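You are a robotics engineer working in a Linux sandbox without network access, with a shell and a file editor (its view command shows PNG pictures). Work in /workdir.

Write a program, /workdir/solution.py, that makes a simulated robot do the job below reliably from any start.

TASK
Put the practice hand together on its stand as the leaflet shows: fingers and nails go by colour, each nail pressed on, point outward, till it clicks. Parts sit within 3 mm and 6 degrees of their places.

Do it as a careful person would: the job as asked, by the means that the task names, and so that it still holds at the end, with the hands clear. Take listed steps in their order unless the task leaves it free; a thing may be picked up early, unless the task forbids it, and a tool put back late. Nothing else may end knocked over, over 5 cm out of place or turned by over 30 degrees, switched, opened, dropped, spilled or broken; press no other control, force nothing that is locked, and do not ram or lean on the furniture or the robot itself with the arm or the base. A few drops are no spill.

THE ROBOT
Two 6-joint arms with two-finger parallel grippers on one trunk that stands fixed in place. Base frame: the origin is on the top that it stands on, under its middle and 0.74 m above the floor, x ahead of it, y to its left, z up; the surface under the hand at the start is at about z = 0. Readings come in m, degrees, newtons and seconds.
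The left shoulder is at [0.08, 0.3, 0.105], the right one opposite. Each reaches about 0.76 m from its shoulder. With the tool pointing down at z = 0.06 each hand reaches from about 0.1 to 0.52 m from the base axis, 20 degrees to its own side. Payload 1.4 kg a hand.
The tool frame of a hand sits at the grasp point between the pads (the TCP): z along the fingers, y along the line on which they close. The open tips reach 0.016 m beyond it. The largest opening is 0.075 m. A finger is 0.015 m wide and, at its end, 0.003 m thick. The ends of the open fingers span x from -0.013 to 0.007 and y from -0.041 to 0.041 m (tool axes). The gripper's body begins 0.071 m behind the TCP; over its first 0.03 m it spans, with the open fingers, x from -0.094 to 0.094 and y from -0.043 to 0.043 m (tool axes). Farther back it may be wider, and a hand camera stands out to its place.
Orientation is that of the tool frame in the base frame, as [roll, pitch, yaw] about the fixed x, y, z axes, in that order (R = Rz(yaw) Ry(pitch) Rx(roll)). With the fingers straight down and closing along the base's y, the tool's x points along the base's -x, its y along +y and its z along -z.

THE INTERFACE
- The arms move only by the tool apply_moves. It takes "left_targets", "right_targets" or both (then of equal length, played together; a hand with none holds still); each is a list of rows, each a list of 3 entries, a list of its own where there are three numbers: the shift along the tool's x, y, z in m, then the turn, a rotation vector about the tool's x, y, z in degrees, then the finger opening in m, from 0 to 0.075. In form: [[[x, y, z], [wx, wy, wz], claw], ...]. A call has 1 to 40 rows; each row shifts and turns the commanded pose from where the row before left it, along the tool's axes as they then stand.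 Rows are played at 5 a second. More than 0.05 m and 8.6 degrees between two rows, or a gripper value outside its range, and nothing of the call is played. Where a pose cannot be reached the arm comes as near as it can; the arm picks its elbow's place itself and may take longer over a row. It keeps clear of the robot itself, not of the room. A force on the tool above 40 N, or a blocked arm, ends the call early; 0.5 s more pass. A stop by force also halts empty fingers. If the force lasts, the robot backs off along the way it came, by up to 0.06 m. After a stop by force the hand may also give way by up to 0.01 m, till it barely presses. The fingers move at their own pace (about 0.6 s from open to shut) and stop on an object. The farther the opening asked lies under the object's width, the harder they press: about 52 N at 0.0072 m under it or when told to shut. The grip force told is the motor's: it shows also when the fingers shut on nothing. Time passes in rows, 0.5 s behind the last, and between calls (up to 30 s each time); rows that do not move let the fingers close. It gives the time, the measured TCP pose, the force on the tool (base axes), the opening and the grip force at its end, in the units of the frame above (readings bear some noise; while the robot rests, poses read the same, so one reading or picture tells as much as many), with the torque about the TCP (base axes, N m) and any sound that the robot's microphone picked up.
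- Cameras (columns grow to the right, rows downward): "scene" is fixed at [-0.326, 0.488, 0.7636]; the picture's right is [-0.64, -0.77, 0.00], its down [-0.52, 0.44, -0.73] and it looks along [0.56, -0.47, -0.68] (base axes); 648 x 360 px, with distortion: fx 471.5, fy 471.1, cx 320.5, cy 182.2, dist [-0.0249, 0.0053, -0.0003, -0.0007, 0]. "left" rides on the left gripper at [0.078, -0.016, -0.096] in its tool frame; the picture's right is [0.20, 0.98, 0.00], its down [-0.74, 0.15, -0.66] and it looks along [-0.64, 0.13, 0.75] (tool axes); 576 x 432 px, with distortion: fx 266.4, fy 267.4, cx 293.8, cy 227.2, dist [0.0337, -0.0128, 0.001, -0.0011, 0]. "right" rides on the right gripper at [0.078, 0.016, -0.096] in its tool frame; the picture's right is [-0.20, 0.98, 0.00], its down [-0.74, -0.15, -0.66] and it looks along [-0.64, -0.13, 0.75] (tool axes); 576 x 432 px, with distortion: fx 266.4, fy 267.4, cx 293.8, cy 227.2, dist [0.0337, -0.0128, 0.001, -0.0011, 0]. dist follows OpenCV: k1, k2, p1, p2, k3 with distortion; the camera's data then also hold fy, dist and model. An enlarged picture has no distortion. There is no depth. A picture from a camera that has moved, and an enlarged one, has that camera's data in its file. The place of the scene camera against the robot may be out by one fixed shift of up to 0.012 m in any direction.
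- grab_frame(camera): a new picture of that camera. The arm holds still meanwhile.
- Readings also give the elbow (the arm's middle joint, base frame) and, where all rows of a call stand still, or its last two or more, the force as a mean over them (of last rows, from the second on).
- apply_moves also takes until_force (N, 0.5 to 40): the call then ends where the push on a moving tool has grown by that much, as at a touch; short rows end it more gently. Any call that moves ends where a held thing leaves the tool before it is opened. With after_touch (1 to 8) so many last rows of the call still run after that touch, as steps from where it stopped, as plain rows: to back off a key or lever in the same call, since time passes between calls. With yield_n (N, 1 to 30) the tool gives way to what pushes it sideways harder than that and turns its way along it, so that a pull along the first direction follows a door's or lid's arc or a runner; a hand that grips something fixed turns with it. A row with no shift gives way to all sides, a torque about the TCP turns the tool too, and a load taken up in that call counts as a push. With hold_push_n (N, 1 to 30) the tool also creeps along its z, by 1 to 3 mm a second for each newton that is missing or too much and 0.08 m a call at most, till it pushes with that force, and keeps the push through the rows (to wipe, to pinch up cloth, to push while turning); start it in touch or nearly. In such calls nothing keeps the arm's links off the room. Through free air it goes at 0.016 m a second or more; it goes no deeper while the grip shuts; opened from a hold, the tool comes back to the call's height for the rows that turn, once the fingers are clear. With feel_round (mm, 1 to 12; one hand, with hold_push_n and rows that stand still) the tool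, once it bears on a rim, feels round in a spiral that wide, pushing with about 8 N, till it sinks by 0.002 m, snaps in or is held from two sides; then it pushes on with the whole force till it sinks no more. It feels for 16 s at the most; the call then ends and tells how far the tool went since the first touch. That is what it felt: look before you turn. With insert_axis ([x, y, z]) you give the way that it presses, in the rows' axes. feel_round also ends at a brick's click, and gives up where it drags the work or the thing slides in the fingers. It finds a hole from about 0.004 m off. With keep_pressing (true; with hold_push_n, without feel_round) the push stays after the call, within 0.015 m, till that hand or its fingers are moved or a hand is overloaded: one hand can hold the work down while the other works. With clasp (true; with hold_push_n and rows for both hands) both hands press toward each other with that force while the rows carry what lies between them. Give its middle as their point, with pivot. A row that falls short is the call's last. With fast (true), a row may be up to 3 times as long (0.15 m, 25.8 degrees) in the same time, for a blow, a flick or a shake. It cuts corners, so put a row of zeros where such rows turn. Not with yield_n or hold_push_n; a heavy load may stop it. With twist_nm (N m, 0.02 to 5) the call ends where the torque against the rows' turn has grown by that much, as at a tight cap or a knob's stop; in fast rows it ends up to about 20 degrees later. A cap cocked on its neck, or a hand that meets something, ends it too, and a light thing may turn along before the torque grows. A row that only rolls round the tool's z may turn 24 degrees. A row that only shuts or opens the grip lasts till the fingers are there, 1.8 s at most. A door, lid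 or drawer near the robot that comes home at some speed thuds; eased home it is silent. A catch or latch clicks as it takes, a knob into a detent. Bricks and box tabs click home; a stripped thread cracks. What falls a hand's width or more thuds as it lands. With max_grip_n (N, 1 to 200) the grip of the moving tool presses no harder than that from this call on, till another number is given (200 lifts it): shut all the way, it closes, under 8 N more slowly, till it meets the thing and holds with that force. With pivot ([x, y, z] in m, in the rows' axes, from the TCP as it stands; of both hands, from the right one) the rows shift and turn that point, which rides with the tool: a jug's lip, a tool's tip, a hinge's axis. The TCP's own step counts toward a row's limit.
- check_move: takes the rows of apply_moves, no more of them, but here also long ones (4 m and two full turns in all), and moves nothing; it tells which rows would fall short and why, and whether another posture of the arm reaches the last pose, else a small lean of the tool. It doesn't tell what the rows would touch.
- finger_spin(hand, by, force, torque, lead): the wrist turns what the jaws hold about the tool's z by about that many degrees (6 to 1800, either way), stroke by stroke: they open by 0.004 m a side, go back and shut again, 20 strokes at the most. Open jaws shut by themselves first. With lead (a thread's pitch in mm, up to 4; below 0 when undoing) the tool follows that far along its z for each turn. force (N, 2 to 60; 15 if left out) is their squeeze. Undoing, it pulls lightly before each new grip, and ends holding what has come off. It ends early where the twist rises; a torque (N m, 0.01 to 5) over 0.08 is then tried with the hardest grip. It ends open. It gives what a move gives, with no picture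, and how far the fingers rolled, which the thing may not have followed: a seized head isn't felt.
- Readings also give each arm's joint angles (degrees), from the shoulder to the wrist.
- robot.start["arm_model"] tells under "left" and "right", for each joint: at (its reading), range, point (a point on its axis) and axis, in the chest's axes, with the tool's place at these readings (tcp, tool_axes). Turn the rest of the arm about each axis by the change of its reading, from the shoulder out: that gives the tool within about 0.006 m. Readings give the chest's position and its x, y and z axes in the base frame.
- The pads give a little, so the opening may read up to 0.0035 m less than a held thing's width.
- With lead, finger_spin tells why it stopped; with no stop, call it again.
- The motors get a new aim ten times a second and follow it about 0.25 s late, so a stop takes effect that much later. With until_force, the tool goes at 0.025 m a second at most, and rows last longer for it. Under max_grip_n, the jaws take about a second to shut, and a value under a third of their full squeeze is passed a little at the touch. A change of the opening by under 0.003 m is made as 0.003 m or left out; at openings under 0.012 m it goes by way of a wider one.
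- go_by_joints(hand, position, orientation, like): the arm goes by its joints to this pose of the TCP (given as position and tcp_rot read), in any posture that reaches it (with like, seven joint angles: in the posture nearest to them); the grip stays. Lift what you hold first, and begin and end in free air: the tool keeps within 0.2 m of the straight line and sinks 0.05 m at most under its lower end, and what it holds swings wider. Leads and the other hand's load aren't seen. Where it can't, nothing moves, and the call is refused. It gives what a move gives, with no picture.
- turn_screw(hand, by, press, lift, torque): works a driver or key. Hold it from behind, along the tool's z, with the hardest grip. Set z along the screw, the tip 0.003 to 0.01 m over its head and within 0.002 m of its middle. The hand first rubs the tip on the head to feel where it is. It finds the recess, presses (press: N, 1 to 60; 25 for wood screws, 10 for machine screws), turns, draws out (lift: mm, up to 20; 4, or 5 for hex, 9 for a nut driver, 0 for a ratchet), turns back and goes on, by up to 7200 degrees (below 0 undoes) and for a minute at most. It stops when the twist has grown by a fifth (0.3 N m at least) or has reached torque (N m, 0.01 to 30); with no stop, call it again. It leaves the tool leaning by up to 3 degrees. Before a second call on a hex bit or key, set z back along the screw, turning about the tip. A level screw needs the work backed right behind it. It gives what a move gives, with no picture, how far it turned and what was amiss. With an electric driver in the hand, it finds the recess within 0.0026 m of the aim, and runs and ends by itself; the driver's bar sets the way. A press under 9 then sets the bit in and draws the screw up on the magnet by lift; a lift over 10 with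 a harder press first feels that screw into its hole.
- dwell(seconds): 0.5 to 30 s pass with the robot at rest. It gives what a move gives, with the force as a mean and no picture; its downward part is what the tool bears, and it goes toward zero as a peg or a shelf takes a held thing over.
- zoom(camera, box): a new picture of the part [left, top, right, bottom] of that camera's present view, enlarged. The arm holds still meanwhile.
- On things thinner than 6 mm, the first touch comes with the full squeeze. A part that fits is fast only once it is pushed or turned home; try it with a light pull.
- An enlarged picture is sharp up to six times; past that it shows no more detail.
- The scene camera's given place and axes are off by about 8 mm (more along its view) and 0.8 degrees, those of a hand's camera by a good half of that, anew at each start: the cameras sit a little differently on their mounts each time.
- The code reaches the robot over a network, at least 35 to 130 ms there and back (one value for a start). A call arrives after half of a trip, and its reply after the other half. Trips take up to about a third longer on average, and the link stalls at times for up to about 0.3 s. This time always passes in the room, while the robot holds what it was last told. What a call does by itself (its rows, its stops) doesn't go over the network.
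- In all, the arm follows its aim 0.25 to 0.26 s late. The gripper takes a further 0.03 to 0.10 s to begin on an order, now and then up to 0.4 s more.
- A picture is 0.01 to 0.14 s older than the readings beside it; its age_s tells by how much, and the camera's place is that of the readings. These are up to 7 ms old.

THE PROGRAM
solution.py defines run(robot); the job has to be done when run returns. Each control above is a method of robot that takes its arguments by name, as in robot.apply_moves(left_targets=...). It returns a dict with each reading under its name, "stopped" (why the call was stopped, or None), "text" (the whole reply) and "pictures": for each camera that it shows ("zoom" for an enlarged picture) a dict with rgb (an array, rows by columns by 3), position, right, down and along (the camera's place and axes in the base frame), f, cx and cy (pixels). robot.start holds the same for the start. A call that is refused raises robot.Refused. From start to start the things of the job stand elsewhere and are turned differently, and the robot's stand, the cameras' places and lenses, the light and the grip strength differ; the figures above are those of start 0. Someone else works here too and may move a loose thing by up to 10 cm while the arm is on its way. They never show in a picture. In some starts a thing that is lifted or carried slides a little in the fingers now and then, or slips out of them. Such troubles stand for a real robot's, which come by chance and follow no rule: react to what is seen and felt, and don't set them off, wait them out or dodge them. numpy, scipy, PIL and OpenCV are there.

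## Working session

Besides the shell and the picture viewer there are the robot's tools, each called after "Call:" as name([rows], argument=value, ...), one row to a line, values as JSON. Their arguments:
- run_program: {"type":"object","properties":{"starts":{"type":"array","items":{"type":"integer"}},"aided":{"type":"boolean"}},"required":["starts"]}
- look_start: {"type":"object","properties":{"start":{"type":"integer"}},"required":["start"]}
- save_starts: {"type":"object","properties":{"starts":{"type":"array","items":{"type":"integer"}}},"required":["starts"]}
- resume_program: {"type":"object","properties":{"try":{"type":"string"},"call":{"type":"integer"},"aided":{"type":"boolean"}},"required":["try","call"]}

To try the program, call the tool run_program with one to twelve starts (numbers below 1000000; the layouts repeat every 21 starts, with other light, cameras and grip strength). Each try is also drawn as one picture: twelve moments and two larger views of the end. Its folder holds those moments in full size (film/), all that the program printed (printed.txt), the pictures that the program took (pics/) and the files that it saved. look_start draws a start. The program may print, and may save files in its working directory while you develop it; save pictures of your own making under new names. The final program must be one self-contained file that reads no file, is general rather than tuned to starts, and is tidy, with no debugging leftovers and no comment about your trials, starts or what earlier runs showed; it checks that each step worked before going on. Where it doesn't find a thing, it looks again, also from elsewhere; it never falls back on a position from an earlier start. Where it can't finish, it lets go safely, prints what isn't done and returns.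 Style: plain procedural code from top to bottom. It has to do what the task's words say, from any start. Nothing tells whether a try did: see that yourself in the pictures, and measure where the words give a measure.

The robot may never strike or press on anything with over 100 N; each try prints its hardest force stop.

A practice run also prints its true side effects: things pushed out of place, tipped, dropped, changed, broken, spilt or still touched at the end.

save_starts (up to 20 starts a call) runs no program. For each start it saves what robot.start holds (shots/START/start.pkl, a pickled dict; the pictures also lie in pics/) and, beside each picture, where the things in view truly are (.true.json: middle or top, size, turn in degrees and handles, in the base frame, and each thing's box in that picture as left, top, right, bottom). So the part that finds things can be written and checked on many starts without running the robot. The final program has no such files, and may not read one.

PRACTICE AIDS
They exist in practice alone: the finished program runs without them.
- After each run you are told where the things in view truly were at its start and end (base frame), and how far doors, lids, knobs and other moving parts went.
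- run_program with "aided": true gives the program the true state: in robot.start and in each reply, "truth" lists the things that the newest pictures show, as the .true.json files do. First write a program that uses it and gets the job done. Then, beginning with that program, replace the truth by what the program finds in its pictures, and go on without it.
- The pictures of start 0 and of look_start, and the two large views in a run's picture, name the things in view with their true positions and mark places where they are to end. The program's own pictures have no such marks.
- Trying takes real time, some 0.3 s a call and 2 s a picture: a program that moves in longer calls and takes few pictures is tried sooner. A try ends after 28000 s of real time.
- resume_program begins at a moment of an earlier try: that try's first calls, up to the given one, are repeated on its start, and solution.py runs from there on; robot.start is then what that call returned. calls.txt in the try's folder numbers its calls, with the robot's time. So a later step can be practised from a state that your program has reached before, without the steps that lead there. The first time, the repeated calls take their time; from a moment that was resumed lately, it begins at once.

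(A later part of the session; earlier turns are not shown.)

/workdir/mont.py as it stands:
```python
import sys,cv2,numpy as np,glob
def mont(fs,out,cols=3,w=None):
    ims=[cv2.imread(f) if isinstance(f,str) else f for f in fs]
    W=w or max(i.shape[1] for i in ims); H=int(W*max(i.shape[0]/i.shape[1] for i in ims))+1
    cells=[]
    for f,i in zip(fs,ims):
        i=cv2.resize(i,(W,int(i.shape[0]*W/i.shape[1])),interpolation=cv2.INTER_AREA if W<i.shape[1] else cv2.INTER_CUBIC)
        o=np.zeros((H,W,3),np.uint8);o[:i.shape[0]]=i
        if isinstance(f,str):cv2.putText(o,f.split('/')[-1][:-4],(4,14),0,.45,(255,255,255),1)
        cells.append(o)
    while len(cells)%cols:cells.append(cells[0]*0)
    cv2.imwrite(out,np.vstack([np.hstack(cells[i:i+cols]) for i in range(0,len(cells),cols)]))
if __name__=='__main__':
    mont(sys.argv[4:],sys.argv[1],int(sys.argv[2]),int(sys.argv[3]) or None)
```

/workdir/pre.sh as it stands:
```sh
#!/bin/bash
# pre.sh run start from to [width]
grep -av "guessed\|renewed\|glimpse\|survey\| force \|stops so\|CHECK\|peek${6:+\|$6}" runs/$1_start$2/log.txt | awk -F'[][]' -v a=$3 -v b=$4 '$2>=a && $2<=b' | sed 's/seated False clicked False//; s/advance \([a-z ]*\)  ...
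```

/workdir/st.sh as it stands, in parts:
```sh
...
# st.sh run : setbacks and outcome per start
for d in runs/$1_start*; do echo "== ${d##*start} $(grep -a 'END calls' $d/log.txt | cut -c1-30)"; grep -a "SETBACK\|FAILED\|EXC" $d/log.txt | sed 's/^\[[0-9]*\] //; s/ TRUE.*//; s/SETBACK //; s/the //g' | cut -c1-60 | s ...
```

View /workdir/v/a.png

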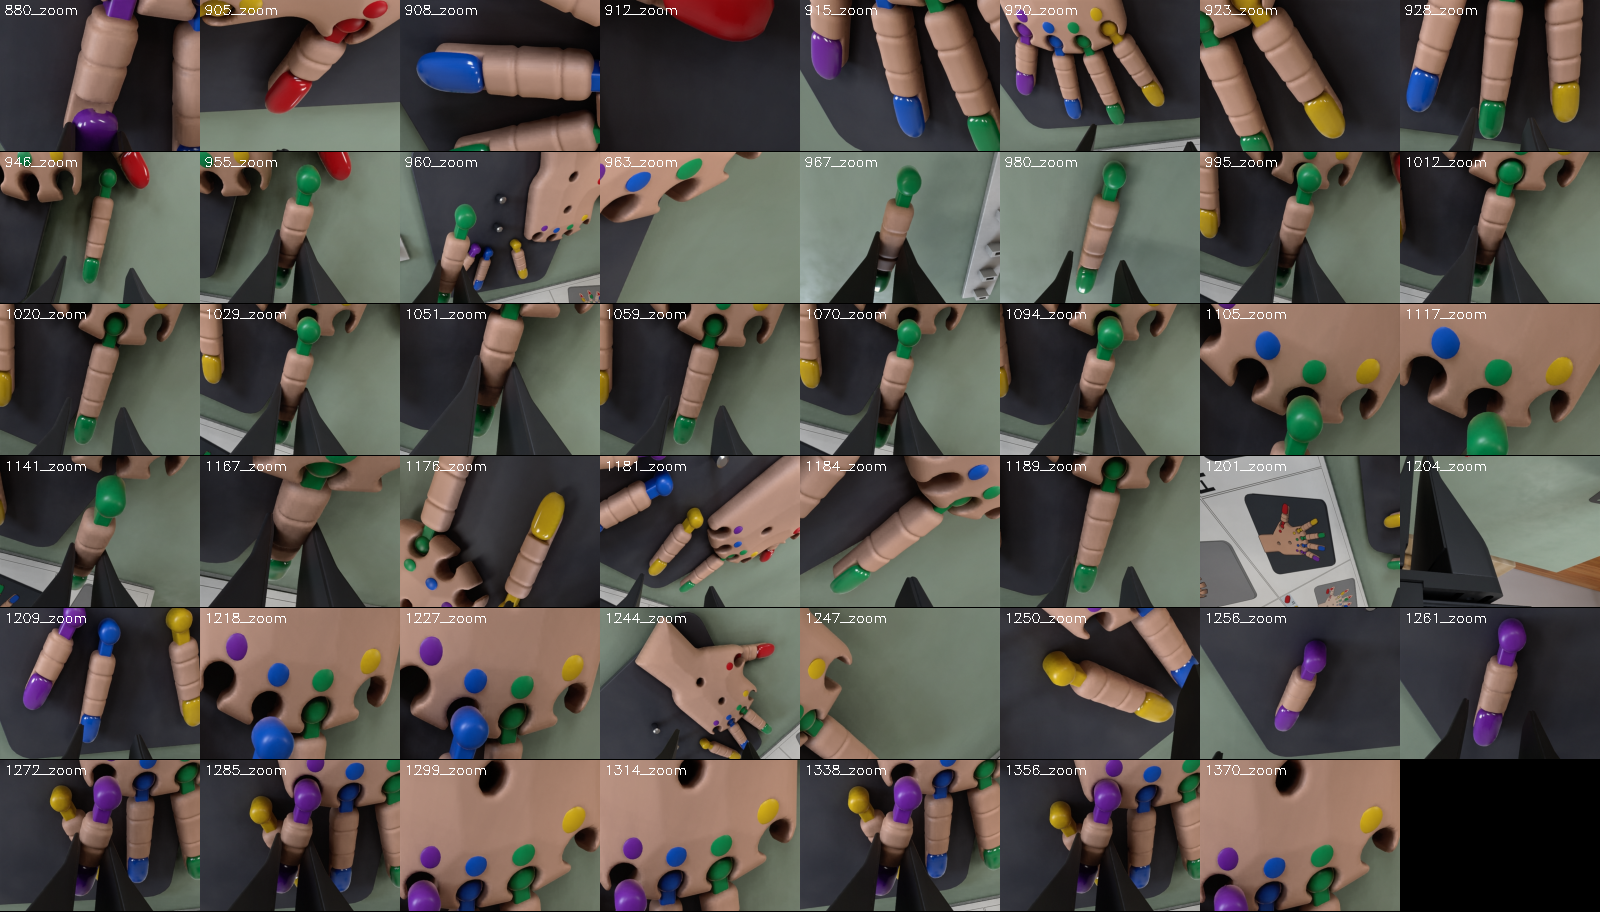

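```bash
cd /workdir; sed -n 900,965p runs/050_start504/calls.txt | awk '{printf "%s:%s:%s ", $1,$2,substr($4,1,5)}'; echo; python3 mont.py v/a.png 5 320 $(for k in 924 925 926 927 928 929 930 931 932 933 934 935 936 937 938 939 940 941 942 943 944 945 946; do ls runs/050_start504/pics/${k}_zoom.png 2>/dev/null; done)
```

```text
900:1276.6:apply 901:1276.7:zoom 902:1277.2:zoom 903:1277.4:zoom 904:1277.5:zoom 905:1277.7:zoom 906:1277.9:zoom 907:1283.2:apply 908:1283.3:zoom 909:1284.5:apply 910:1285.6:apply 911:1287.0:apply 912:1288.0:apply 913:1289.0:apply 914:1290.0:apply 915:1291.5:apply 916:1292.5:apply 917:1292.7:zoom 918:1295.2:apply 919:1295.3:zoom 920:1296.5:apply 921:1296.5:zoom 922:1298.2:apply 923:1299.1:apply 924:1299.9:apply 925:1300.7:apply 926:1301.5:apply 927:1302.3:apply 928:1303.3:apply 929:1305.3:apply 930:1306.8:apply 931:1306.9:zoom 932:1313.3:apply 933:1313.4:zoom 934:1314.7:apply 935:1315.7:apply 936:1316.0:zoom 937:1316.2:zoom 938:1317.0:apply 939:1317.8:apply 940:1318.8:apply 941:1319.6:apply 942:1320.5:apply 943:1320.7:zoom 944:1321.5:apply 945:1322.3:apply 946:1323.8:apply 947:1325.6:apply 948:1326.7:apply 949:1327.7:apply 950:1328.7:apply 951:1329.7:apply 952:1329.8:zoom 953:1330.9:apply 954:1332.3:apply 955:1333.3:apply 956:1333.5:zoom 957:1336.0:apply 958:1336.1:zoom 959:1337.2:apply 960:1337.3:zoom 961:1339.2:apply 962:1341.2:apply 963:1342.6:apply 964:1342.7:zoom 965:1344.7:apply 
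```

View /workdir/v/a.png

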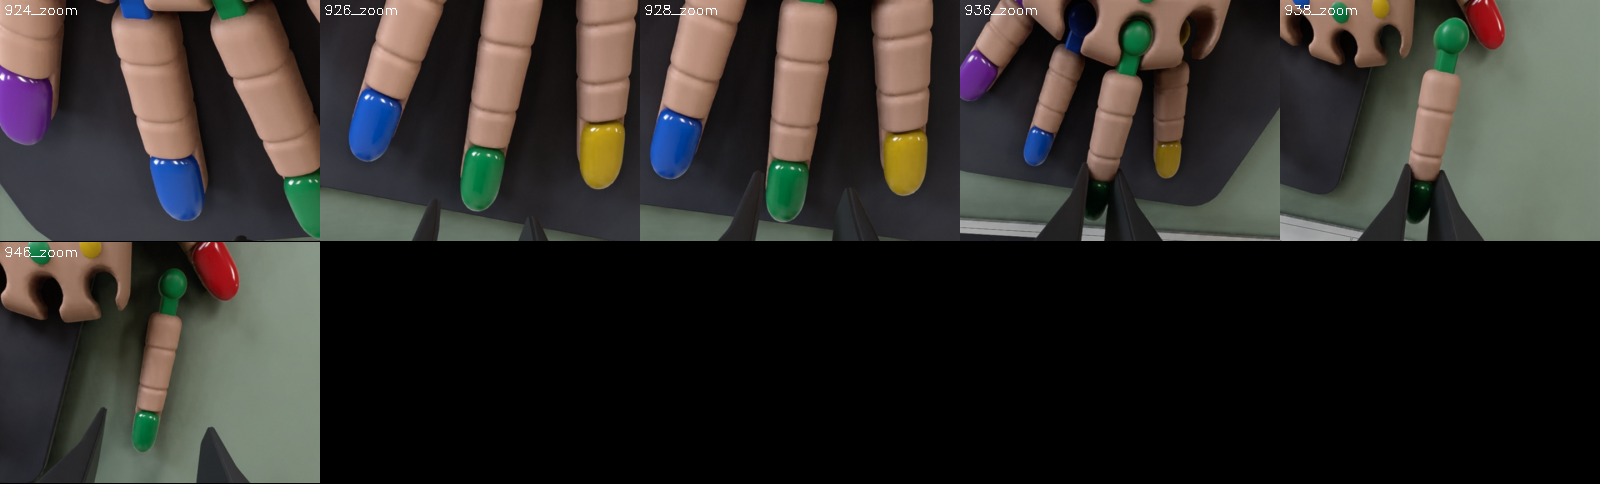

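```bash
cd /workdir; for s in 474 475 476 479 480 481 482 490 492 494; do echo "== $s"; grep -a "advance.*finger" runs/049_start$s/log.txt | sed 's/clicked False//; s/advance //; s/ finger//; s/  */ /g; s/\[ /[/g; s/ T .*yaw/ yaw/' | awk '{k=$2; if(done[k]) print; if($0~/seated True/) done[k]=1}' | cut -c1-110 | grep -av "^$" | awk '{ if ($0 ~ /seated False/) print "!!", $0; else print }' | head -22; done
```

```text
== 474
[1084] red [0.2 -0.2 0. 0.2 0.3 1.2] seated True yaw -38 tilt 0
[1084] yellow [0.3 -1.7 0.6 0.5 0.5 2. ] seated True yaw -76 tilt 0
[1084] green [-0.5 -1.2 0.6 0.6 0.4 0.2] seated True yaw -96 tilt 0
[1084] blue [0.2 -0.4 0.5 0.3 -0.3 0. ] seated True yaw -114 tilt 0
[1084] purple [-0.3 0.9 0.2 0.4 -0. -1.7] seated True yaw -135 tilt 0
== 475
[2043] red [-0.3 -0.4 -0.2 -0. -0.1 0.8] seated True yaw -165 tilt 0
[2043] yellow [1. -0.5 -0.2 -0.1 -0.6 -0.6] seated True yaw 153 tilt 0
!! [2043] green [-3.7 -0.5 14.3 -0.5 145.7 -2.9] seated False yaw 137 tilt 0
!! [2079] green [-154.5 101.9 2.9 -52.7 -107.4 -32.4] seated False yaw 84 tilt 0
!! [2096] green [-162.6 109.4 -13.7 -0.2 -0.4 -51.8] seated False yaw 84 tilt 0
[2126] green [0.2 -0.1 0. 0.1 -0.3 -0.1] seated True yaw 136 tilt 0
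[2126] blue [-0.1 -0.7 0.1 0.1 0.1 -1.1] seated True yaw 117 tilt 0
!! [2126] purple [2.5 0.5 13.6 -1.1 -146.4 5.3] seated False yaw 100 tilt 0
!! [2184] purple [77.5 209.6 -2.4 79.9 -62.7 81. ] seated False yaw 93 tilt 90
!! [2236] purple [155.6 15.5 -1. 54.6 -79.5 57. ] seated False yaw 59 tilt 90
!! [2274] purple [212.3 18.8 -2.8 27.3 -93.6 26.8] seated False yaw 17 tilt 90
!! [2325] purple [177.2 -2.5 -2. 88.3 -58.6 84.2] seated False yaw 101 tilt 90
!! [2363] purple [178.9 14.9 -0.6 51.1 -81. 53.9] seated False yaw 51 tilt 90
!! [2410] purple [224. 26.8 -1.4 49.9 -80.4 45.5] seated False yaw 51 tilt 90
!! [2462] purple [190.8 26.4 -1.6 39.8 -85.8 41.4] seated False yaw 39 tilt 90
!! [2510] purple [193.8 24.9 -2.4 43.1 -84.9 39.9] seated False yaw 42 tilt 90
!! [2560] purple [152.7 -13.4 -1.1 31.6 -89.1 33.8] seated False yaw 28 tilt 90
!! [2596] purple [87.1 38.4 7.2 15.5 -91.2 25.7] seated False yaw 10 tilt 90
!! [2645] purple [83.2 30. -2.9 11.1 -79.6 8.9] seated False yaw 3 tilt 90
!! [2692] purple [109.4 16.1 -2.7 7.3 -91.9 9.9] seated False yaw -2 tilt 90
== 476
[1904] red [0.8 -0.2 0.1 0. -0.6 0.2] seated True yaw 60 tilt 0
[1904] yellow [0.3 -1.6 0. 0.1 0. 0.2] seated True yaw 21 tilt 0
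[1904] green [0.5 -0.4 0.3 0.2 -0.1 1.4] seated True yaw 4 tilt 0
[1904] blue [0.3 -0.9 -0. -0.8 -1.1 -0.5] seated True yaw -15 tilt 0
[1904] purple [0.5 -0.1 0.3 0.3 -0.3 1.6] seated True yaw -32 tilt 0
[1934] red [0.6 -0.2 0.1 -0.2 -0.3 0.5] seated True yaw 60 tilt 0
[1934] yellow [0.3 -2. -0. -0.2 0.1 0.1] seated True yaw 21 tilt 0
[1934] green [0.4 -0.8 0. -0. -0.2 1.3] seated True yaw 4 tilt 0
[1934] blue [0.4 -1.2 0.1 -0.9 -1.2 -1.1] seated True yaw -15 tilt 0
[1934] purple [0.8 -0.7 0.3 0.1 -0.8 2.2] seated True yaw -33 tilt 0
[1965] purple [0.5 -0.2 -0. -0.3 0.1 0.8] seated True yaw -33 tilt 0
[1972] red [0.5 0.2 0.1 -0. -0.8 0.7] seated True yaw 60 tilt 0
[1972] yellow [0.1 -1.9 0.3 0.2 0.1 0.5] seated True yaw 21 tilt 0
[1972] green [0.1 -0.5 0.7 -0.1 0.1 1.5] seated True yaw 4 tilt 0
[1972] blue [0. -1. 0.6 -1.5 -1.3 -0.7] seated True yaw -15 tilt 0
[1972] purple [0.2 -0.3 0.1 -0.8 0.3 0.6] seated True yaw -33 tilt 0
== 479
[915] red [-0.7 -0.7 -0.2 -0. 0.3 0.2] seated True yaw -162 tilt 0
[915] yellow [0.8 -0.5 -0.2 0.1 0.3 -0.7] seated True yaw 155 tilt 0
[915] green [0.1 -1. -0.1 -0.6 0. 0.3] seated True yaw 139 tilt 0
[915] blue [-0.1 -1. -0.1 -0. 0.1 -0.4] seated True yaw 121 tilt 0
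[915] purple [-0.3 -0.4 0.2 0.1 -1. -0.1] seated True yaw 102 tilt 7
== 480
[880] red [-1. -0.3 0.1 -0.3 0.2 -0.5] seated True yaw 152 tilt 0
[880] yellow [0.5 -0.7 -0.2 -0.2 0. -0.2] seated True yaw 111 tilt 0
[880] green [0.4 0.1 0. 0.7 0. -0.1] seated True yaw 93 tilt 0
[880] blue [0.6 -0.8 -0. -0.4 0.3 -0. ] seated True yaw 76 tilt 0
[880] purple [0.4 -0.4 0. 0.1 -0.2 -0.5] seated True yaw 56 tilt 0
== 481
[1134] red [-0.6 -0. -0.3 0.1 0.1 -2.5] seated True yaw 148 tilt 0
[1154] red [0. -0.3 -0. -0.2 -0. -1.6] seated True yaw 148 tilt 0
[1154] yellow [-0.3 -0.6 -0.3 0.1 -0. -6.2] seated True yaw 103 tilt 0
[1176] yellow [0.3 -0.8 -0. -0.2 -0. 0.2] seated True yaw 110 tilt 0
[1176] green [-0.9 -0.4 -0.3 0.2 -0. 1.8] seated True yaw 94 tilt 0
[1176] blue [0.5 0. -0.2 0.3 0.8 -2.1] seated True yaw 71 tilt 0
[1200] blue [0.4 0.2 0. -0.1 0.4 -0.7] seated True yaw 73 tilt 0
[1200] purple [0.1 0.2 -0.2 0.7 0.4 -0.7] seated True yaw 56 tilt 0
[1207] red [-0.5 -0.9 0.1 -0.2 -0.3 -0.8] seated True yaw 148 tilt 0
[1207] yellow [0.2 -1.3 -0. -0.2 0.2 1.1] seated True yaw 110 tilt 0
[1207] green [-0.5 -0.5 -0.2 0.1 -0.7 3. ] seated True yaw 94 tilt 0
[1238] green [0.5 -0.7 -0. -0.2 0.3 0.4] seated True yaw 91 tilt 0
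[1238] blue [0.1 -0. 0.1 0.4 0.5 0.5] seated True yaw 73 tilt 0
[1238] purple [-0.7 0.2 0.1 0.6 1. 0.4] seated True yaw 56 tilt 0
[1262] red [-0. -0.3 0. -0. -0.1 -0.5] seated True yaw 148 tilt 0
[1262] yellow [0.3 -1.4 0.2 -0.3 0.4 1.4] seated True yaw 110 tilt 0
[1262] green [0.3 -0.4 0.1 -0.5 0.5 0.4] seated True yaw 91 tilt 0
[1262] blue [-0.2 0.2 0.1 0.3 0.5 0.4] seated True yaw 73 tilt 0
[1262] purple [-1. 0.3 0.2 0.4 1.4 0.5] seated True yaw 56 tilt 0
== 482
[1240] red [-0.5 -1.1 -0.7 -1. 1.1 0. ] seated True yaw 152 tilt 0
[1240] yellow [1.7 -0.8 -0.9 0.2 0.6 -0.2] seated True yaw 110 tilt 0
[1240] green [0.2 -1.2 -1.1 -0.5 -0.1 -1.2] seated True yaw 93 tilt 0
[1240] blue [0.1 -0.4 -1.2 -0.4 0.7 -0.8] seated True yaw 76 tilt 0
!! [1240] purple [6.9 0.4 -1.1 2.5 0.8 8.8] seated False yaw 67 tilt 4
!! [1274] purple [-188.9 -32.5 31.3 0.7 31.9 173.9] seated False yaw -125 tilt 22
!! [1286] purple [-187.4 -27.6 -0.4 -6.2 3.9 169.4] seated False yaw -133 tilt 6
== 490
== 492
[1693] red [-0.4 -0.5 -0.2 0.2 0.3 -1.9] seated True yaw 102 tilt 0
!! [1693] yellow [4. -0.5 12.8 -1.5 -155. 1.9] seated False yaw 61 tilt 0
!! [1728] yellow [-167.4 -83.5 -3.1 42.4 -130.2 11.8] seated False yaw 98 tilt 0
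!! [1757] yellow [-163.2 -81.1 36.9 49.2 -148.3 6.7] seated False yaw 100 tilt 1
!! [1764] yellow [-199.1 -104.7 55.7 41.1 99.2 -37.2] seated False yaw 46 tilt 85
!! [1777] yellow [-321.9 -122.7 1.5 89.1 72.1 -71.3] seated False yaw -40 tilt 0
!! [1824] yellow [-233.4 -128.2 -11.3 -0.3 -0.4 -89.2] seated False yaw -27 tilt 0
[1869] yellow [-0.1 0.3 0. 0.2 0.3 0.2] seated True yaw 62 tilt 0
[1904] blue [1.1 -0.3 -0. 0.2 -0.3 -1.1] seated True yaw 25 tilt 0
[1904] purple [0.5 -0.4 0.2 -0.3 -0.7 -1.4] seated True yaw 6 tilt 0
[2277] red [-0.2 -0.5 0.1 -0.1 0.2 -1.1] seated True yaw 102 tilt 0
[2277] yellow [0.8 -0.5 -0. 0.1 0.2 0.6] seated True yaw 61 tilt 0
[2307] blue [0.4 -0.2 0.1 0.3 0.2 -1.2] seated True yaw 25 tilt 0
[2307] purple [0. -0.5 0.4 -0.3 -0.5 -1.3] seated True yaw 6 tilt 0
[2358] red [-0.4 -0.7 0.3 -0.4 0.1 -1. ] seated True yaw 102 tilt 0
[2358] yellow [0.9 -0.8 0.1 0.1 -0.6 0.7] seated True yaw 61 tilt 0
[2391] blue [0.3 -0.5 -0.1 0.5 0.1 -1.2] seated True yaw 25 tilt 0
[2391] purple [-0.1 -0.5 0.5 -0.3 -0.7 -1.4] seated True yaw 6 tilt 0
== 494
[1024] red [-0.8 -0.7 -0.3 -0.5 0.5 -0.4] seated True yaw 158 tilt 0
[1024] yellow [0.5 -1.7 -0.1 -0.4 -0.7 0.1] seated True yaw 118 tilt 0
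[1024] green [0.3 -0.3 -0.1 0.2 -0.8 -0. ] seated True yaw 99 tilt 0
[1024] blue [-0. -0.7 0.1 -0.3 -0. 0.8] seated True yaw 83 tilt 0
[1024] purple [-0.2 -0.6 0.3 0.5 -0.7 1.4] seated True yaw 64 tilt 0
```

```bash
cd /workdir; ./pre.sh 049 475 1985 2045 150; echo; ./pre.sh 049 492 1655 1694 150 | tail -22; echo;  ./pre.sh 049 482 1120 1242 150 | tail -60
```

```text
[1997] fit 328 purple nail m1.00 n72 s1.1
[1998] fit 329 purple nail m1.00 n72 s1.2
[2001] down [-0.5 0.1 -0.2 0.1 -0. -0.1] T [81. -113. 6.] yaw -165 tilt 0
[2003] shut 27.0 T [81. -112. 6.] yaw -165 tilt 0
[2004] fit 330 purple nail m0.98 n57 s0.9
[2004] lifted T [82. -113. 30.] yaw -165 tilt 0 27.0
[2004] deliver [-0.1 0.5 10.6 179.6 0.8 179.4] seat inf rest 8.9 [125. 63. 0. 0.]
[2014] fit 331 purple nail m0.98 n57 s0.4
[2022] fit 332 purple nail m1.00 n72 s1.1
[2022] review purple nail [-239.7 105.2 -127.4 40.2 142. 13.7] TRUE off [272. 104.4 -15.2 31.] tilt 0
[2022] FAILED purple nail TRUE off [272. 104.4 -15.2 31.] tilt 0
[2037] fit 333 palm m0.84 n94 s0.6
[2037] fit 334 red finger m0.97 n100 s2.0
[2037] fit 335 yellow finger m0.97 n114 s0.9
[2037] fit 336 green finger m0.95 n52 s0.7
[2037] fit 337 blue finger m0.99 n110 s0.7
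[2037] fit 338 purple finger m0.46 n24 s2.0
[2043] fit 339 palm m0.94 n105 s0.7
[2043] fit 340 right red finger None
[2043] fit 341 yellow finger m0.97 n87 s1.4
[2043] fit 342 green finger m0.59 n29 s1.3
[2043] fit 343 blue finger m0.95 n89 s1.4
[2043] fit 344 purple finger m0.92 n23 s2.7
[2043] advance palm [-0.7 0.3 0.1 0.1 0.2 -0.7] seated True clicked False T [395. -174. 23.] yaw 132 tilt 0
[2043] DONE palm TRUE off [-0.5 -0.4 0. -1.] tilt 0
[2043] advance red finger [-0.3 -0.4 -0.2 -0. -0.1 0.8] seated True clicked False T [420. -232. 20.] yaw -165 tilt 0
[2043] DONE red finger TRUE off [1.1 -0. -0.5 0.8] tilt 0
[2043] advance yellow finger [1. -0.5 -0.2 -0.1 -0.6 -0.6] seated True clicked False T [351. -262. 20.] yaw 153 tilt 0
[2043] DONE yellow finger TRUE off [1.2 -0.1 -0.5 -1.2] tilt 0
[2043] adv T [321. -247. 20.] yaw 137 tilt 0
[2043] pinch right merit 0.7 opening 25 [-3.3 26.6 -4.7 89.8 20.2 -0.] [[-0. 27.6 4.2]]

[1675] TEXT heard: snap
[1677] pressed 0 0 True [0. 0.5 0.3 0.1 0.5 -0.3] TRUE off [-0.2 -0.2 0.8 1.] tilt 1
[1680] fit 217 purple nail m0.94 n68 s0.4
[1680] review purple nail [0.6 0.5 0.5 0.5 -0.5 0.2] TRUE off [-0.2 -0.2 0.8 1.] tilt 0
[1680] advance purple nail [0.3 0.2 0.1 0.4 -0.3 0.2] seated True clicked True T [396. 284. 22.] yaw 7 tilt 0
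[1680] DONE purple nail TRUE off [-0.2 -0.2 0.8 1.] tilt 0
[1684] fit 218 palm m0.84 n94 s1.2
[1684] fit 219 red finger m0.94 n95 s2.5
[1684] fit 220 yellow finger m0.67 n16 s0.5
[1684] fit 221 blue finger m0.80 n48 s1.9
[1684] fit 222 purple finger m0.97 n100 s1.6
[1693] fit 223 palm m0.89 n85 s0.9
[1693] fit 224 red finger m0.98 n82 s1.6
[1693] fit 225 yellow finger m0.64 n29 s0.9
[1693] fit 226 blue finger m0.91 n103 s1.4
[1693] fit 227 purple finger m0.90 n101 s1.4
[1693] advance palm [-0.8 -0.1 -0.1 0.2 0.2 -0.2] seated True clicked False T [404. 164. 23.] yaw 40 tilt 0
[1693] DONE palm TRUE off [-1.1 -0.4 0. -0.] tilt 0
[1693] advance red finger [-0.4 -0.5 -0.2 0.2 0.3 -1.9] seated True clicked False T [344. 141. 20.] yaw 102 tilt 0
[1693] DONE red finger TRUE off [0.9 1.1 -0.5 -0.2] tilt 0
[1693] adv T [317. 210. 20.] yaw 61 tilt 0
[1693] pinch left merit 0.8 opening 25 [3.1 35. -4.8 90.2 -18.9 1.4] [[-0. 36.3 4.1]]

[1120] fit 216 purple finger m0.35 n15 s1.7
[1123] fit 217 purple finger m0.14 n4 s2.2
[1132] before [0.3 -0.9 5.5 -0.3 0.4 0.3] TRUE off [0.3 -1. 6.8 -9.] tilt 1
[1140] pressed 0 -0.8 False [-3.9 -2.1 5.1 -0.5 1.3 0.4] TRUE off [0.4 -0.5 6.8 -11.] tilt 0
[1140] SETBACK the purple nail did not go in
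[1142] adv T [274. 69. 52.] yaw 58 tilt 4
[1142] deliver [1.1 -1.2 14.2 89.1 4.6 178.1] seat 1.4 rest 2.0 [155. -41. -24. 0.]
[1149] fit 218 purple nail m0.82 n33 s0.5
[1158] fit 219 purple nail m0.94 n68 s1.1
[1158] review purple nail [-154.2 48.4 -12.5 -14.1 29.1 -129.1] TRUE off [-141.1 60.8 -17.1 -138.4] tilt 24
[1158] adv T [157. -42. 6.] yaw -75 tilt 24
[1158] pick left [-0. -2.1 15.9 -90. 0. 171.] cost 0.5
[1173] fit 220 purple nail m0.94 n68 s1.1
[1174] fit 221 purple nail m0.93 n67 s1.0
[1184] shut 13.89 T [157. -41. 6.] yaw -75 tilt 24
[1185] fit 222 purple nail m0.90 n43 s0.6
[1185] deliver [-0.1 -2.3 15.3 -88.9 0.1 170.8] seat 0.1 rest 2.0 [143. -69. -24. 0.]
[1193] fit 223 purple finger m0.50 n33 s1.5
[1193] fit 224 purple finger m0.76 n50 s3.7
[1196] fit 225 purple nail m0.78 n39 s0.8
[1196] fit 226 purple finger m0.81 n43 s2.2
[1198] fit 227 purple finger m0.88 n28 s1.4
[1201] before [0.2 0.1 4.8 0.3 -0.2 -0.2] TRUE off [-0.1 -0.1 7.9 1.] tilt 3
[1209] pressed 0 0 False [-2. -0. -2.2 0.2 0.2 0.1] TRUE off [-0.6 -0.5 2.8 -0.] tilt 3
[1216] harder False [-3.6 0.1 -1.8 -0.4 0.6 0.1] TRUE off [-0.1 -0.5 2.8 -1.] tilt 3
[1219] fit 228 purple nail m0.93 n67 s3.0
[1219] review purple nail [-1.6 0.8 2.5 3.8 -0.8 -0.4] TRUE off [0.4 -0.1 4.9 -1.] tilt 6
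[1219] advance purple nail [-0.6 0.2 1.2 3. -0.7 -0.7] seated True clicked False T [270. 61. 28.] yaw 66 tilt 6
[1219] press_home left [0. -4.2 21.8 -90. 0. 178.5]
[1220] fit 229 purple nail m0.94 n68 s1.8
[1222] fit 230 purple nail m0.94 n60 s2.0
[1227] TEXT heard: snap
[1232] fit 231 purple nail m0.94 n68 s2.2
[1232] review purple nail [-1. 0.3 0.7 0.7 1.2 -2.] TRUE off [0.4 -0.1 2.9 -4.] tilt 2
[1232] advance purple nail [-0.4 0.1 0.3 0.5 0.7 -2.5] seated True clicked True T [270. 61. 26.] yaw 63 tilt 2
[1232] DONE purple nail TRUE off [0.4 -0.1 2.9 -4.] tilt 2
[1234] fit 232 palm m0.81 n91 s2.4
[1234] fit 233 red finger m0.98 n101 s1.9
[1234] fit 234 yellow finger m0.85 n44 s1.6
[1234] fit 235 green finger m1.00 n24 s0.9
[1234] fit 236 blue finger m0.97 n59 s1.5
[1234] fit 237 purple finger m0.87 n103 s1.0
[1240] fit 238 palm m0.94 n90 s0.6
[1240] fit 239 red finger m1.00 n89 s2.8
[1240] fit 240 yellow finger m0.93 n86 s1.7
[1240] fit 241 green finger m0.97 n92 s1.0
[1240] fit 242 blue finger m0.96 n90 s2.0
[1240] fit 243 purple finger m0.91 n82 s2.2
[1240] advance palm [0. 0.2 0.7 0.8 -0.3 -0.7] seated True clicked False T [367. -7. 23.] yaw 90 tilt 1
[1240] DONE palm TRUE off [-1.3 -0.1 0. 0.] tilt 1
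[1240] advance red finger [-0.5 -1.1 -0.7 -1. 1.1 0.] seated True clicked False T [347. -67. 20.] yaw 152 tilt 0
[1240] DONE red finger TRUE off [0.4 0. -0.5 -0.2] tilt 0
[1240] advance yellow finger [1.7 -0.8 -0.9 0.2 0.6 -0.2] seated True clicked False T [275. -43. 20.] yaw 110 tilt 0
[1240] DONE yellow finger TRUE off [0.7 0.3 -0.5 -2.2] tilt 0
[1240] advance green finger [0.2 -1.2 -1.1 -0.5 -0.1 -1.2] seated True clicked False T [262. -11. 20.] yaw 93 tilt 0
[1240] DONE green finger TRUE off [0.1 1. -0.5 -1.5] tilt 0
[1240] advance blue finger [0.1 -0.4 -1.2 -0.4 0.7 -0.8] seated True clicked False T [270. 22. 20.] yaw 76 tilt 0
[1240] DONE blue finger TRUE off [-0.1 0.4 -0.5 -1.2] tilt 0
[1240] adv T [295. 50. 22.] yaw 67 tilt 4
[1240] pick right [0. 34.2 18.6 90. 0. -171.] cost 0.1
```

```bash
cd /workdir; cat src/50_seeing.py
```

```text
# ---------------------------------------------------------------- pictures

def picture_pose(picture):
    left, _, right = np.linalg.svd(np.array([picture["right"], picture["down"], picture["along"]]).T)
    return frame(left @ right, picture["position"])


def take_view(job, camera, window=None):
    """An undistorted picture of a window of a camera's view, or of all of it."""
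    window = [0, 0, *camera.size] if window is None else window
    reply = listen(job, job.robot.zoom(camera=camera.name, box=[int(round(edge)) for edge in window]))
    picture = reply["pictures"]["zoom"]
    if camera.hand:
        note_joints(job, camera.hand, read_joints(camera.hand, picture_pose(picture) @ inverse(camera.nominal)))
    image = cv2.GaussianBlur(picture["rgb"].astype(np.float32) / 255, (0, 0), 0.7)
    return Record(camera=camera, image=image, focal=picture["f"], centre=np.array([picture["cx"], picture["cy"]]),
                  size=np.array(image.shape[1::-1]), pose=place_of(camera))


def project(lens, points):
    """Pixels of points that are given in the frame of a camera or view."""
    return points[..., :2] / np.maximum(points[..., 2:], 1e-3) * lens.focal + lens.centre


def pixels_of(view, points):
    return project(view, carry(inverse(view.pose), points))


def within(lens, pixels, border=2):
    return ((pixels > border) & (pixels < lens.size - 1 - border)).all(-1)


def view_of(job, camera, points, margin):
    """A picture enlarged on points in the base frame, with a margin in m round them."""
    seen = carry(inverse(place_of(camera)), points)
    pixels = np.clip(project(camera, seen), 0, camera.size)
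    low, high = pixels.min(0), pixels.max(0)
    border = margin * camera.focal / max(seen[:, Z].mean(), 0.05)
    half = camera.size / 2 * np.clip(((high - low + 2 * border) / camera.size).max(), 1 / 6, 1)
    middle = np.clip((low + high) / 2, half, camera.size - half)
    return take_view(job, camera, [*(middle - half), *(middle + half)])


def sample(image, pixels):
    """An image's values at any array of pixel places."""
    flat = pixels.reshape(-1, 2).astype(np.float32)
    padded = np.pad(flat, ((0, -len(flat) % 1024), (0, 0))).reshape(-1, 1024, 2)
    values = cv2.remap(image, padded, None, cv2.INTER_LINEAR, borderMode=cv2.BORDER_REPLICATE)
    return values.reshape((-1,) + image.shape[2:])[:len(flat)].reshape(pixels.shape[:-1] + image.shape[2:])


def wide_view(job, camera, tiles):
    """All of a camera's view, put together from so many enlarged pictures a side."""
    view = Record(camera=camera, focal=camera.focal * tiles, centre=(camera.centre + 0.5) * tiles - 0.5,
                  size=camera.size.astype(int) * tiles)
    view.image = np.zeros((*view.size[::-1], 3), np.float32)
    for corner in np.stack(combinations(range(tiles), range(tiles)), -1):
        window = np.clip(np.r_[corner - 0.03, corner + 1.03] / tiles, 0, 1) * np.tile(camera.size, 2)
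        tile = take_view(job, camera, window)
        scale = view.focal / tile.focal
        cv2.warpAffine(tile.image, np.c_[scale * np.eye(2), view.centre - scale * tile.centre], view.size.tolist(),
                       view.image, cv2.INTER_LINEAR, cv2.BORDER_TRANSPARENT)
    view.pose = place_of(camera)
    return view


def solids_of(body):
    return jaw_solids(body.hand.opening) if body.kind == "jaws" else body.shape.solids


def in_sight(job, eye, points, ignored=(), margin=0.4 * MM):
    """Whether no known thing lies between an eye and each point, all in the base frame."""
    clear = np.ones(len(points), bool)
    for body in job.bodies:
        if body.kind == "camera" or body.pose is None or any(body is other for other in ignored):
            continue
        back = inverse(place_of(body))
        local_eye, local = carry(back, [eye])[0], carry(back, points)
        short = local + unit(local_eye - local) * (1.2 * MM + 3 * margin)
        for faces in solids_of(body):
            clear &= ~hides(faces, local_eye, short, margin)
    return clear


# ---------------------------------------------------------------- fitting shapes to pictures

def hull_outline(view, pose, part):
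    """Evenly spaced points round a mark's outline, in the body's frame, and their outward normals."""
    pixels = project(view, carry(pose, part.corners))
    order = cv2.convexHull(pixels.astype(np.float32), returnPoints=False)[:, 0]
    following = np.roll(order, -1)
    sides = pixels[following] - pixels[order]
    ends = np.cumsum(length(sides))
    places = (np.arange(part.count) + 0.5) / part.count * ends[-1]
    side = np.searchsorted(ends, places)
    share = 1 - (ends[side] - places) / np.maximum(length(sides[side]), 1e-9)
    depths = carry(pose, part.corners)[:, Z]
    near, far = depths[order[side]], depths[following[side]]
    share = (share * near / (share * near + (1 - share) * far))[:, None]
    points = part.corners[order[side]] * (1 - share) + part.corners[following[side]] * share
    kept = part.keep(points) if part.keep else np.ones(len(points), bool)
    return points[kept], unit(sides[side][kept, ::-1] * (1, -1))


def jaw_outline(view, pose, arm):
    counts = (5, 4, 4, 8, 2, 4, 7, 7)
    points, ahead = [], []
    for side in (-1, 1):
        corners = JAW_OUTLINE * MM * (1, side, 1) + (0, side * arm.opening / 2, 0)
        face_shows = arm.opening > 0.03 and arm.opening / 2 - side * arm.camera.nominal[Y, 3] > 0.012
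        for start, end, count in zip(corners, corners[1:], counts if face_shows else counts[:5]):
            points += [start + (end - start) * (k + 0.5) / count for k in range(count)]
            ahead += [unit(end - start) * 0.1 * MM] * count
    points = np.array(points)
    along = unit(project(view, carry(pose, points + ahead)) - project(view, carry(pose, points)))
    return points, along[:, ::-1] * (1, -1)


def outline(job, view, body, pose):
    """The points of a body's marks that should show in a view, with normal, tone and noise of each."""
    if body.kind == "jaws":
        points, normals = jaw_outline(view, pose, body.hand)
        tones, noise = np.zeros((len(points), 3)), np.full(len(points), 0.15 * MM)
        shows = np.ones(len(points), bool)
    else:
        parts = [hull_outline(view, pose, part) for part in body.shape.marks]
        counts = [len(part[0]) for part in parts]
        points, normals = (np.vstack(column) for column in zip(*parts))
        tones = np.repeat([part.tone for part in body.shape.marks], counts, 0)
        noise = np.repeat([part.noise for part in body.shape.marks], counts)
        eye = inverse(pose)[:3, 3]
        shows = in_sight(job, view.pose[:3, 3], carry(view.pose @ pose, points), [body])
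        for faces in body.shape.solids:
            shows &= ~hides(faces, eye, points + unit(eye - points) * MM, -0.5 * MM)
    seen = carry(pose, points)
    shows &= within(view, project(view, seen), 4) & (seen[:, Z] > 0.03)
    return Record(points=points[shows], normals=normals[shows], tones=tones[shows], noise=noise[shows])


def find_edges(view, pixels, line, reach):
    """For each outline point, how far along its normal the best fitting edge lies, and its strength."""
    stride = max(0.5, reach.max() / 24)
    offsets = np.arange(-reach.max() - 2 * stride, reach.max() + 2.5 * stride, stride)
    across = pixels[:, None] + offsets[:, None] * line.normals[:, None]
    along = line.normals[:, None, ::-1] * (1, -1)
    profiles = sum(sample(view.image, across + side * along) for side in (-1.5, 0, 1.5)) / 3
    inner, outer, offsets = profiles[:, :-4], profiles[:, 4:], offsets[2:-2]
    ratio = np.log((inner + 0.04) / (outer + 0.04))
    match = (unit(ratio) * line.tones[:, None]).sum(-1)
    match = np.where(line.tones.any(-1)[:, None], np.clip(3 * match - 0.2, 0, 1), 1)
    strength = length(np.sqrt(inner + 0.02) - np.sqrt(outer + 0.02)) * match
    favoured = strength * np.exp(-0.7 * (offsets / reach[:, None]) ** 2) * (np.abs(offsets) <= reach[:, None])
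    best = np.clip(favoured.argmax(1), 1, len(offsets) - 2)
    before, peak, after = (strength[np.arange(len(best)), best + k] for k in (-1, 0, 1))
    fine = np.clip((before - after) / np.minimum(2 * (before - 2 * peak + after), -1e-6), -1, 1)
    return offsets[best] + stride * fine, peak


def pixel_slopes(view, pose, points):
    """Pixels of a body's points and their slopes by a nudge of its pose (points x 2 x 6)."""
    pixels = project(view, carry(nudged(pose, np.vstack([np.zeros(6), 1e-6 * np.eye(6)])), points))
    return pixels[0], np.moveaxis(pixels[1:] - pixels[0], 0, -1) / 1e-6


def best_offset(view, pixels, line, radius):
    """The shift in the picture, up to a radius, that lays an outline best on edges."""
    stride = max(1.0, radius / 14)
    shifts = np.stack(combinations(*[np.arange(-radius, radius + stride, stride)] * 2), -1)
    image = np.log(cv2.GaussianBlur(view.image, (0, 0), stride) + 0.04)
    places, out = pixels + shifts[:, None], (1 + stride) * line.normals
    ratio = sample(image, places - out) - sample(image, places + out)
    steps = np.where(line.tones.any(-1), (ratio * line.tones).sum(-1), length(ratio))
    score = np.clip(steps, -0.1, 0.4).mean(1) * np.exp(-0.15 * (length(shifts) / radius) ** 2)
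    return shifts[score.argmax()]


def fit_outline(job, view, body, expected, prior, start=None):
    """Fit a body's pose before the camera to the edges in a view, within what was expected."""
    pose, pull = expected if start is None else start, np.linalg.inv(prior)
    line = outline(job, view, body, pose)
    if len(line.points) < 12:
        return None
    if start is None:
        pixels, slopes = pixel_slopes(view, pose, line.points)
        middle = slopes.mean(0)
        scatter = middle @ prior @ middle.T
        offset = best_offset(view, pixels, line, np.clip(3.5 * np.sqrt(np.linalg.eigvalsh(scatter)[-1]), 4, 90))
        pose = nudged(pose, prior @ middle.T @ np.linalg.solve(scatter + np.eye(2), offset))
    for reach in (2.5, 1.6, 1.0, 0.7, 0.5, 0.5):
        line = outline(job, view, body, pose)
        if len(line.points) < 12:
            return None
        scale = view.focal / carry(pose, line.points)[:, Z]
        noise = np.hypot(line.noise * scale, 0.4)
        pixels = project(view, carry(pose, line.points))
        offsets, strength = find_edges(view, pixels, line, np.maximum(reach * MM * scale, 3 * noise))
        targets = pixels + offsets[:, None] * line.normals
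        trust = np.clip((strength - 0.015) / 0.05, 0, 1)
        for _ in range(3):
            pixels, slopes = pixel_slopes(view, pose, line.points)
            slopes = (slopes * line.normals[..., None]).sum(1)
            misses = ((targets - pixels) * line.normals).sum(1)
            weights = trust / (1 + (misses / (noise * 4 * reach)) ** 2) ** 2 / noise ** 2 / 4
            # A blurred edge may lie a little inside or outside the true one, all round alike.
            shared = weights @ slopes / (weights.sum() + (body.kind == "jaws") * 1e9 + 1 / 0.5 ** 2)
            information = (slopes - shared).T @ (weights[:, None] * slopes)
            urge = (slopes - shared).T @ (weights * misses)
            pose = nudged(pose, np.linalg.solve(information + pull, urge - pull @ step_between(expected, pose)))
    away = step_between(expected, pose)
    information = information + 1e-4 * pull
    agree = (trust > 0.25) & (np.abs(misses) < 2.5 * noise)
    return Record(pose=pose, information=information, seen=nudged(pose, np.linalg.solve(information, pull @ away)),
                  surprise=np.sqrt(away @ pull @ away), match=agree.mean(), count=agree.sum(), middle=carry(pose, line.points).mean(0),
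                  quality=np.mean(trust * np.exp(-0.5 * (misses / noise) ** 2)))


def tempered(fit):
    """A fit's information, with the errors that no number of edge points averages out."""
    sight = unit(fit.middle)
    errors = np.diag(spread(0.1, 0.1, 0.1, 0.25, 0.25, 0.25))
    errors[:, :3] += np.cross(errors[:, 3:], fit.pose[:3, 3] - fit.middle)
    errors = np.vstack([errors, np.r_[0.006 * length(fit.middle) * sight, 0, 0, 0]])
    return np.linalg.solve(np.eye(6) + fit.information @ errors.T @ errors, fit.information)


def observe(job, view, body, least_match=0.55):
    """Look for a body in a view where it is expected; if it is there, learn from it."""
    view.pose = place_of(view.camera)
    expected, _, prior = sighting(job, view.camera, body)
    fit = fit_outline(job, view, body, expected, prior)
    if fit is None or fit.match < least_match or fit.surprise > 10 * fit.match:
        return False
    if fit.surprise > 4:
        loosen(job, body, (fit.surprise - 4) * (spread(1, 1, 1, 1, 1, 1) if body.hand else spread(1.5, 1.5, 0, 0, 0, 0.7)))
    learn(job, view.camera, body, fit.seen, tempered(fit))
    view.pose = place_of(view.camera)
    return True


def corners_of(body):
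    return carry(place_of(body), body.shape.corners)


def doubt_of(job, camera, body):
    """How far off a body may be from where a camera expects it, in m."""
    return np.sqrt(np.trace(sighting(job, camera, body)[2][:2, :2]))


def marks_in_view(job, camera, body):
    view = Record(**{**vars(camera), "pose": place_of(camera)})
    return outline(job, view, body, inverse(view.pose) @ place_of(body))


def look_at(job, camera, body, **limits):
    """Take a picture of those marks of a body that should show, and learn from it if they do."""
    marks = marks_in_view(job, camera, body).points
    points = carry(place_of(body), marks) if len(marks) >= 12 else corners_of(body)
    return observe(job, view_of(job, camera, points, 5 * MM + 3 * doubt_of(job, camera, body)), body, **limits)


def calibrate_camera(job, arm):
    """Find where a hand's camera sits, from how its own jaws look at three openings."""
    window = np.array([0.26, 0.28, 0.76, 0.78]) * np.tile(arm.camera.size, 2)
    for opening in (0.02, 0.045, WIDE_OPEN):
        set_opening(job, arm, opening)
        view = take_view(job, arm.camera, window)
        expected, _, prior = sighting(job, arm.camera, arm.jaws)
        line = outline(job, view, arm.jaws, expected)
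        span = np.linspace(-1, 1, 25) * np.clip(3 * np.sqrt(np.trace(prior[:3, :3]) / 3), 1.5 * MM, 16 * MM)
        trials = shift(*combinations(span, span, span)) @ expected
        image = cv2.GaussianBlur(np.sqrt(view.image.mean(2)), (0, 0), 2.5)
        pixels = project(view, carry(trials, line.points))
        steps = np.abs(sample(image, pixels + 4 * line.normals) - sample(image, pixels - 4 * line.normals))
        fit = fit_outline(job, view, arm.jaws, expected, prior, trials[np.minimum(steps, 0.15).sum(1).argmax()])
        if fit and fit.match > 0.6 and fit.surprise < 6:
            learn(job, arm.camera, arm.jaws, fit.seen, fit.information)
```

```bash
cd /workdir; grep -a "examine.*finger" runs/049_start*/log.txt | awk '{ if ($0 ~ /T \[ *-?[0-9.]* *-?[0-9.]* *(19|20|21|22)\.\]/) print }' | sed 's/runs.049_start//; s/.log.txt//; s/  */ /g' | cut -c1-150; sed -n 1,222p src/20_shapes.py | grep -n "finger_shape" ; awk '/^def finger_shape/,/^def nail_shape/' src/20_shapes.py
```

```text
474:[1084] examine red finger True 0.86 lead 0.37 [302.6 4.6 12.7 -37.2 0.1 1.7] T [319. 26. 20.] yaw -38 tilt 0
475:[738] examine green finger True 0.75 lead 0.10 [ 349.8 -218.9 26.8 136.1 -0.2 146. ] T [ 321. -247. 20.] yaw 137 tilt 0
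475:[1349] examine blue finger True 0.65 lead 0.16 [ 333. -198.8 13.5 115.5 3. 3.8] T [ 304. -217. 20.] yaw 119 tilt 0
475:[1416] examine purple finger True 0.67 lead 0.01 [ 325.2 -174.1 25.7 99. 0.7 -146.7] T [ 302. -183. 20.] yaw 100 tilt 0
480:[803] examine purple finger True 0.74 lead 0.27 [310.3 -46.7 13.5 59.5 4.5 -0.7] T [287. -30. 20.] yaw 56 tilt 0
481:[1262] examine red finger True 0.78 lead 0.24 [320.2 134.9 13. 147.4 0.3 -1.2] T [307. 113. 20.] yaw 148 tilt 0
492:[882] examine yellow finger True 0.76 lead 0.01 [ 347.4 198.5 25.9 62. 0.3 -153.8] T [317. 210. 20.] yaw 61 tilt 0
492:[1527] examine blue finger True 0.53 lead 0.01 [379.2 226.3 13.7 28.9 4. -1. ] T [364. 257. 20.] yaw 26 tilt 0
492:[1609] examine purple finger True 0.77 lead 0.29 [400.9 231.7 12.8 7.5 2.4 -1.1] T [398. 257. 20.] yaw 6 tilt 0
134:def finger_shape(colour, nail_pose=None):
def finger_shape(colour, nail_pose=None):
    """The origin lies under the ball's middle, with y toward the tip. A nail that has clicked on is part of it."""
    slot = SLOT_PLACES[colour]
    levels = ((0, 5.2), (2, 5.75), (5, 6.1), (8, 6.25), (10, 6.35), (12, 6.2), (14, 5.4), (15.3, 3.6), (16, 0.5))
    ball = np.vstack([ring(0, 0, z, radius, 24) for z, radius in levels])
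    neck = box((-4.1, 4.1), (4, 16), (0, 12))
    rounded, flat = (2.2, 1, 0.2, 0, 0.33, 1.3, 2.95, 4.85), (1.8, 1.15, 0.4, 0, 0, 0, 0.13, 2.05)
    body = finger_section(16, FINGER_WIDTHS[colour], 15.35, rounded) + finger_section(slot - 10.5, 16.9, 15.35, rounded)
    nose = ((-10.5, 16.05), (3, 16.1), (7, 15.05), (9.5, 12.5), (11.1, 5.65))
    tip = [corner for y, width in nose for corner in finger_section(slot + y, width, BED_TOP, flat)]
    solids = [ball, neck, body, tip]
    marks = [mark(ball, colour, 32, 0.15, lambda at: at[:, Y] < 3.5 * MM),
             mark(body, "skin", 40, 0.25, lambda at: np.abs(at[:, Y] / MM - (slot + 5.5) / 2) < (slot - 30) / 2),
             mark(tip, "skin", 40, 0.15, lambda at: at[:, Y] > (slot - 9) * MM)]
    coloured, skin = [ring(0, 0, 8, 3, 5), (0, 9, 6)], [box((-4, 4), np.linspace(22, slot - 12, 3), (8,))]
    beside = [box((-17, 17), np.linspace(18, slot + 5, 4), (7,)), box((-4, 4), (-12, slot + 21), (6,))]
    if nail_pose is None:
        marks.append(mark(box((-1.95, 1.95), (slot - 4.75, slot + 4.75), (BED_TOP - 0.3,)), "dark", 28))
        skin.append(box((-5, 5), (slot + 5,), (6,)))
    else:
        solids.append(carry(nail_pose, nail_shell(9, 7) * MM) / MM)
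        marks.append(mark(carry(nail_pose, nail_shell(19, 13) * MM) / MM, colour, 72, 0.2))
        coloured.append(box((-3, 3), (slot, slot + 8), (12,)))
    return shape(solids, marks, [(colour, 1, np.vstack(coloured)), ("skin", 1, np.vstack(skin)), ("skin", -1, np.vstack(beside))])


def nail_shell(steps, arcs):
    """Points on a nail's shell. The origin is the middle of its rim, with y toward the point."""
    stations = (0, 0.04, 0.12, 0.3, 0.55, 0.75, 0.9, 1)
    half_widths = (2.32, 5.04, 6.94, 7.65, 7.67, 7.01, 5.47, 2.65)
    heights = (2.7, 4.91, 5.96, 6.37, 6.06, 5.73, 4.97, 2.97)
    along = (1 - np.cos(np.linspace(0, np.pi, steps)))[:, None] / 2
    around = np.linspace(-np.pi / 2, np.pi / 2, arcs)
    x = PchipInterpolator(stations, half_widths)(along) * np.sin(around)
    z = PchipInterpolator(stations, heights)(along) * np.abs(np.cos(around)) ** 0.65
    return np.stack(np.broadcast_arrays(x, 27.7 * (along - 0.5), z), -1).reshape(-1, 3)


def nail_shape(colour):
```

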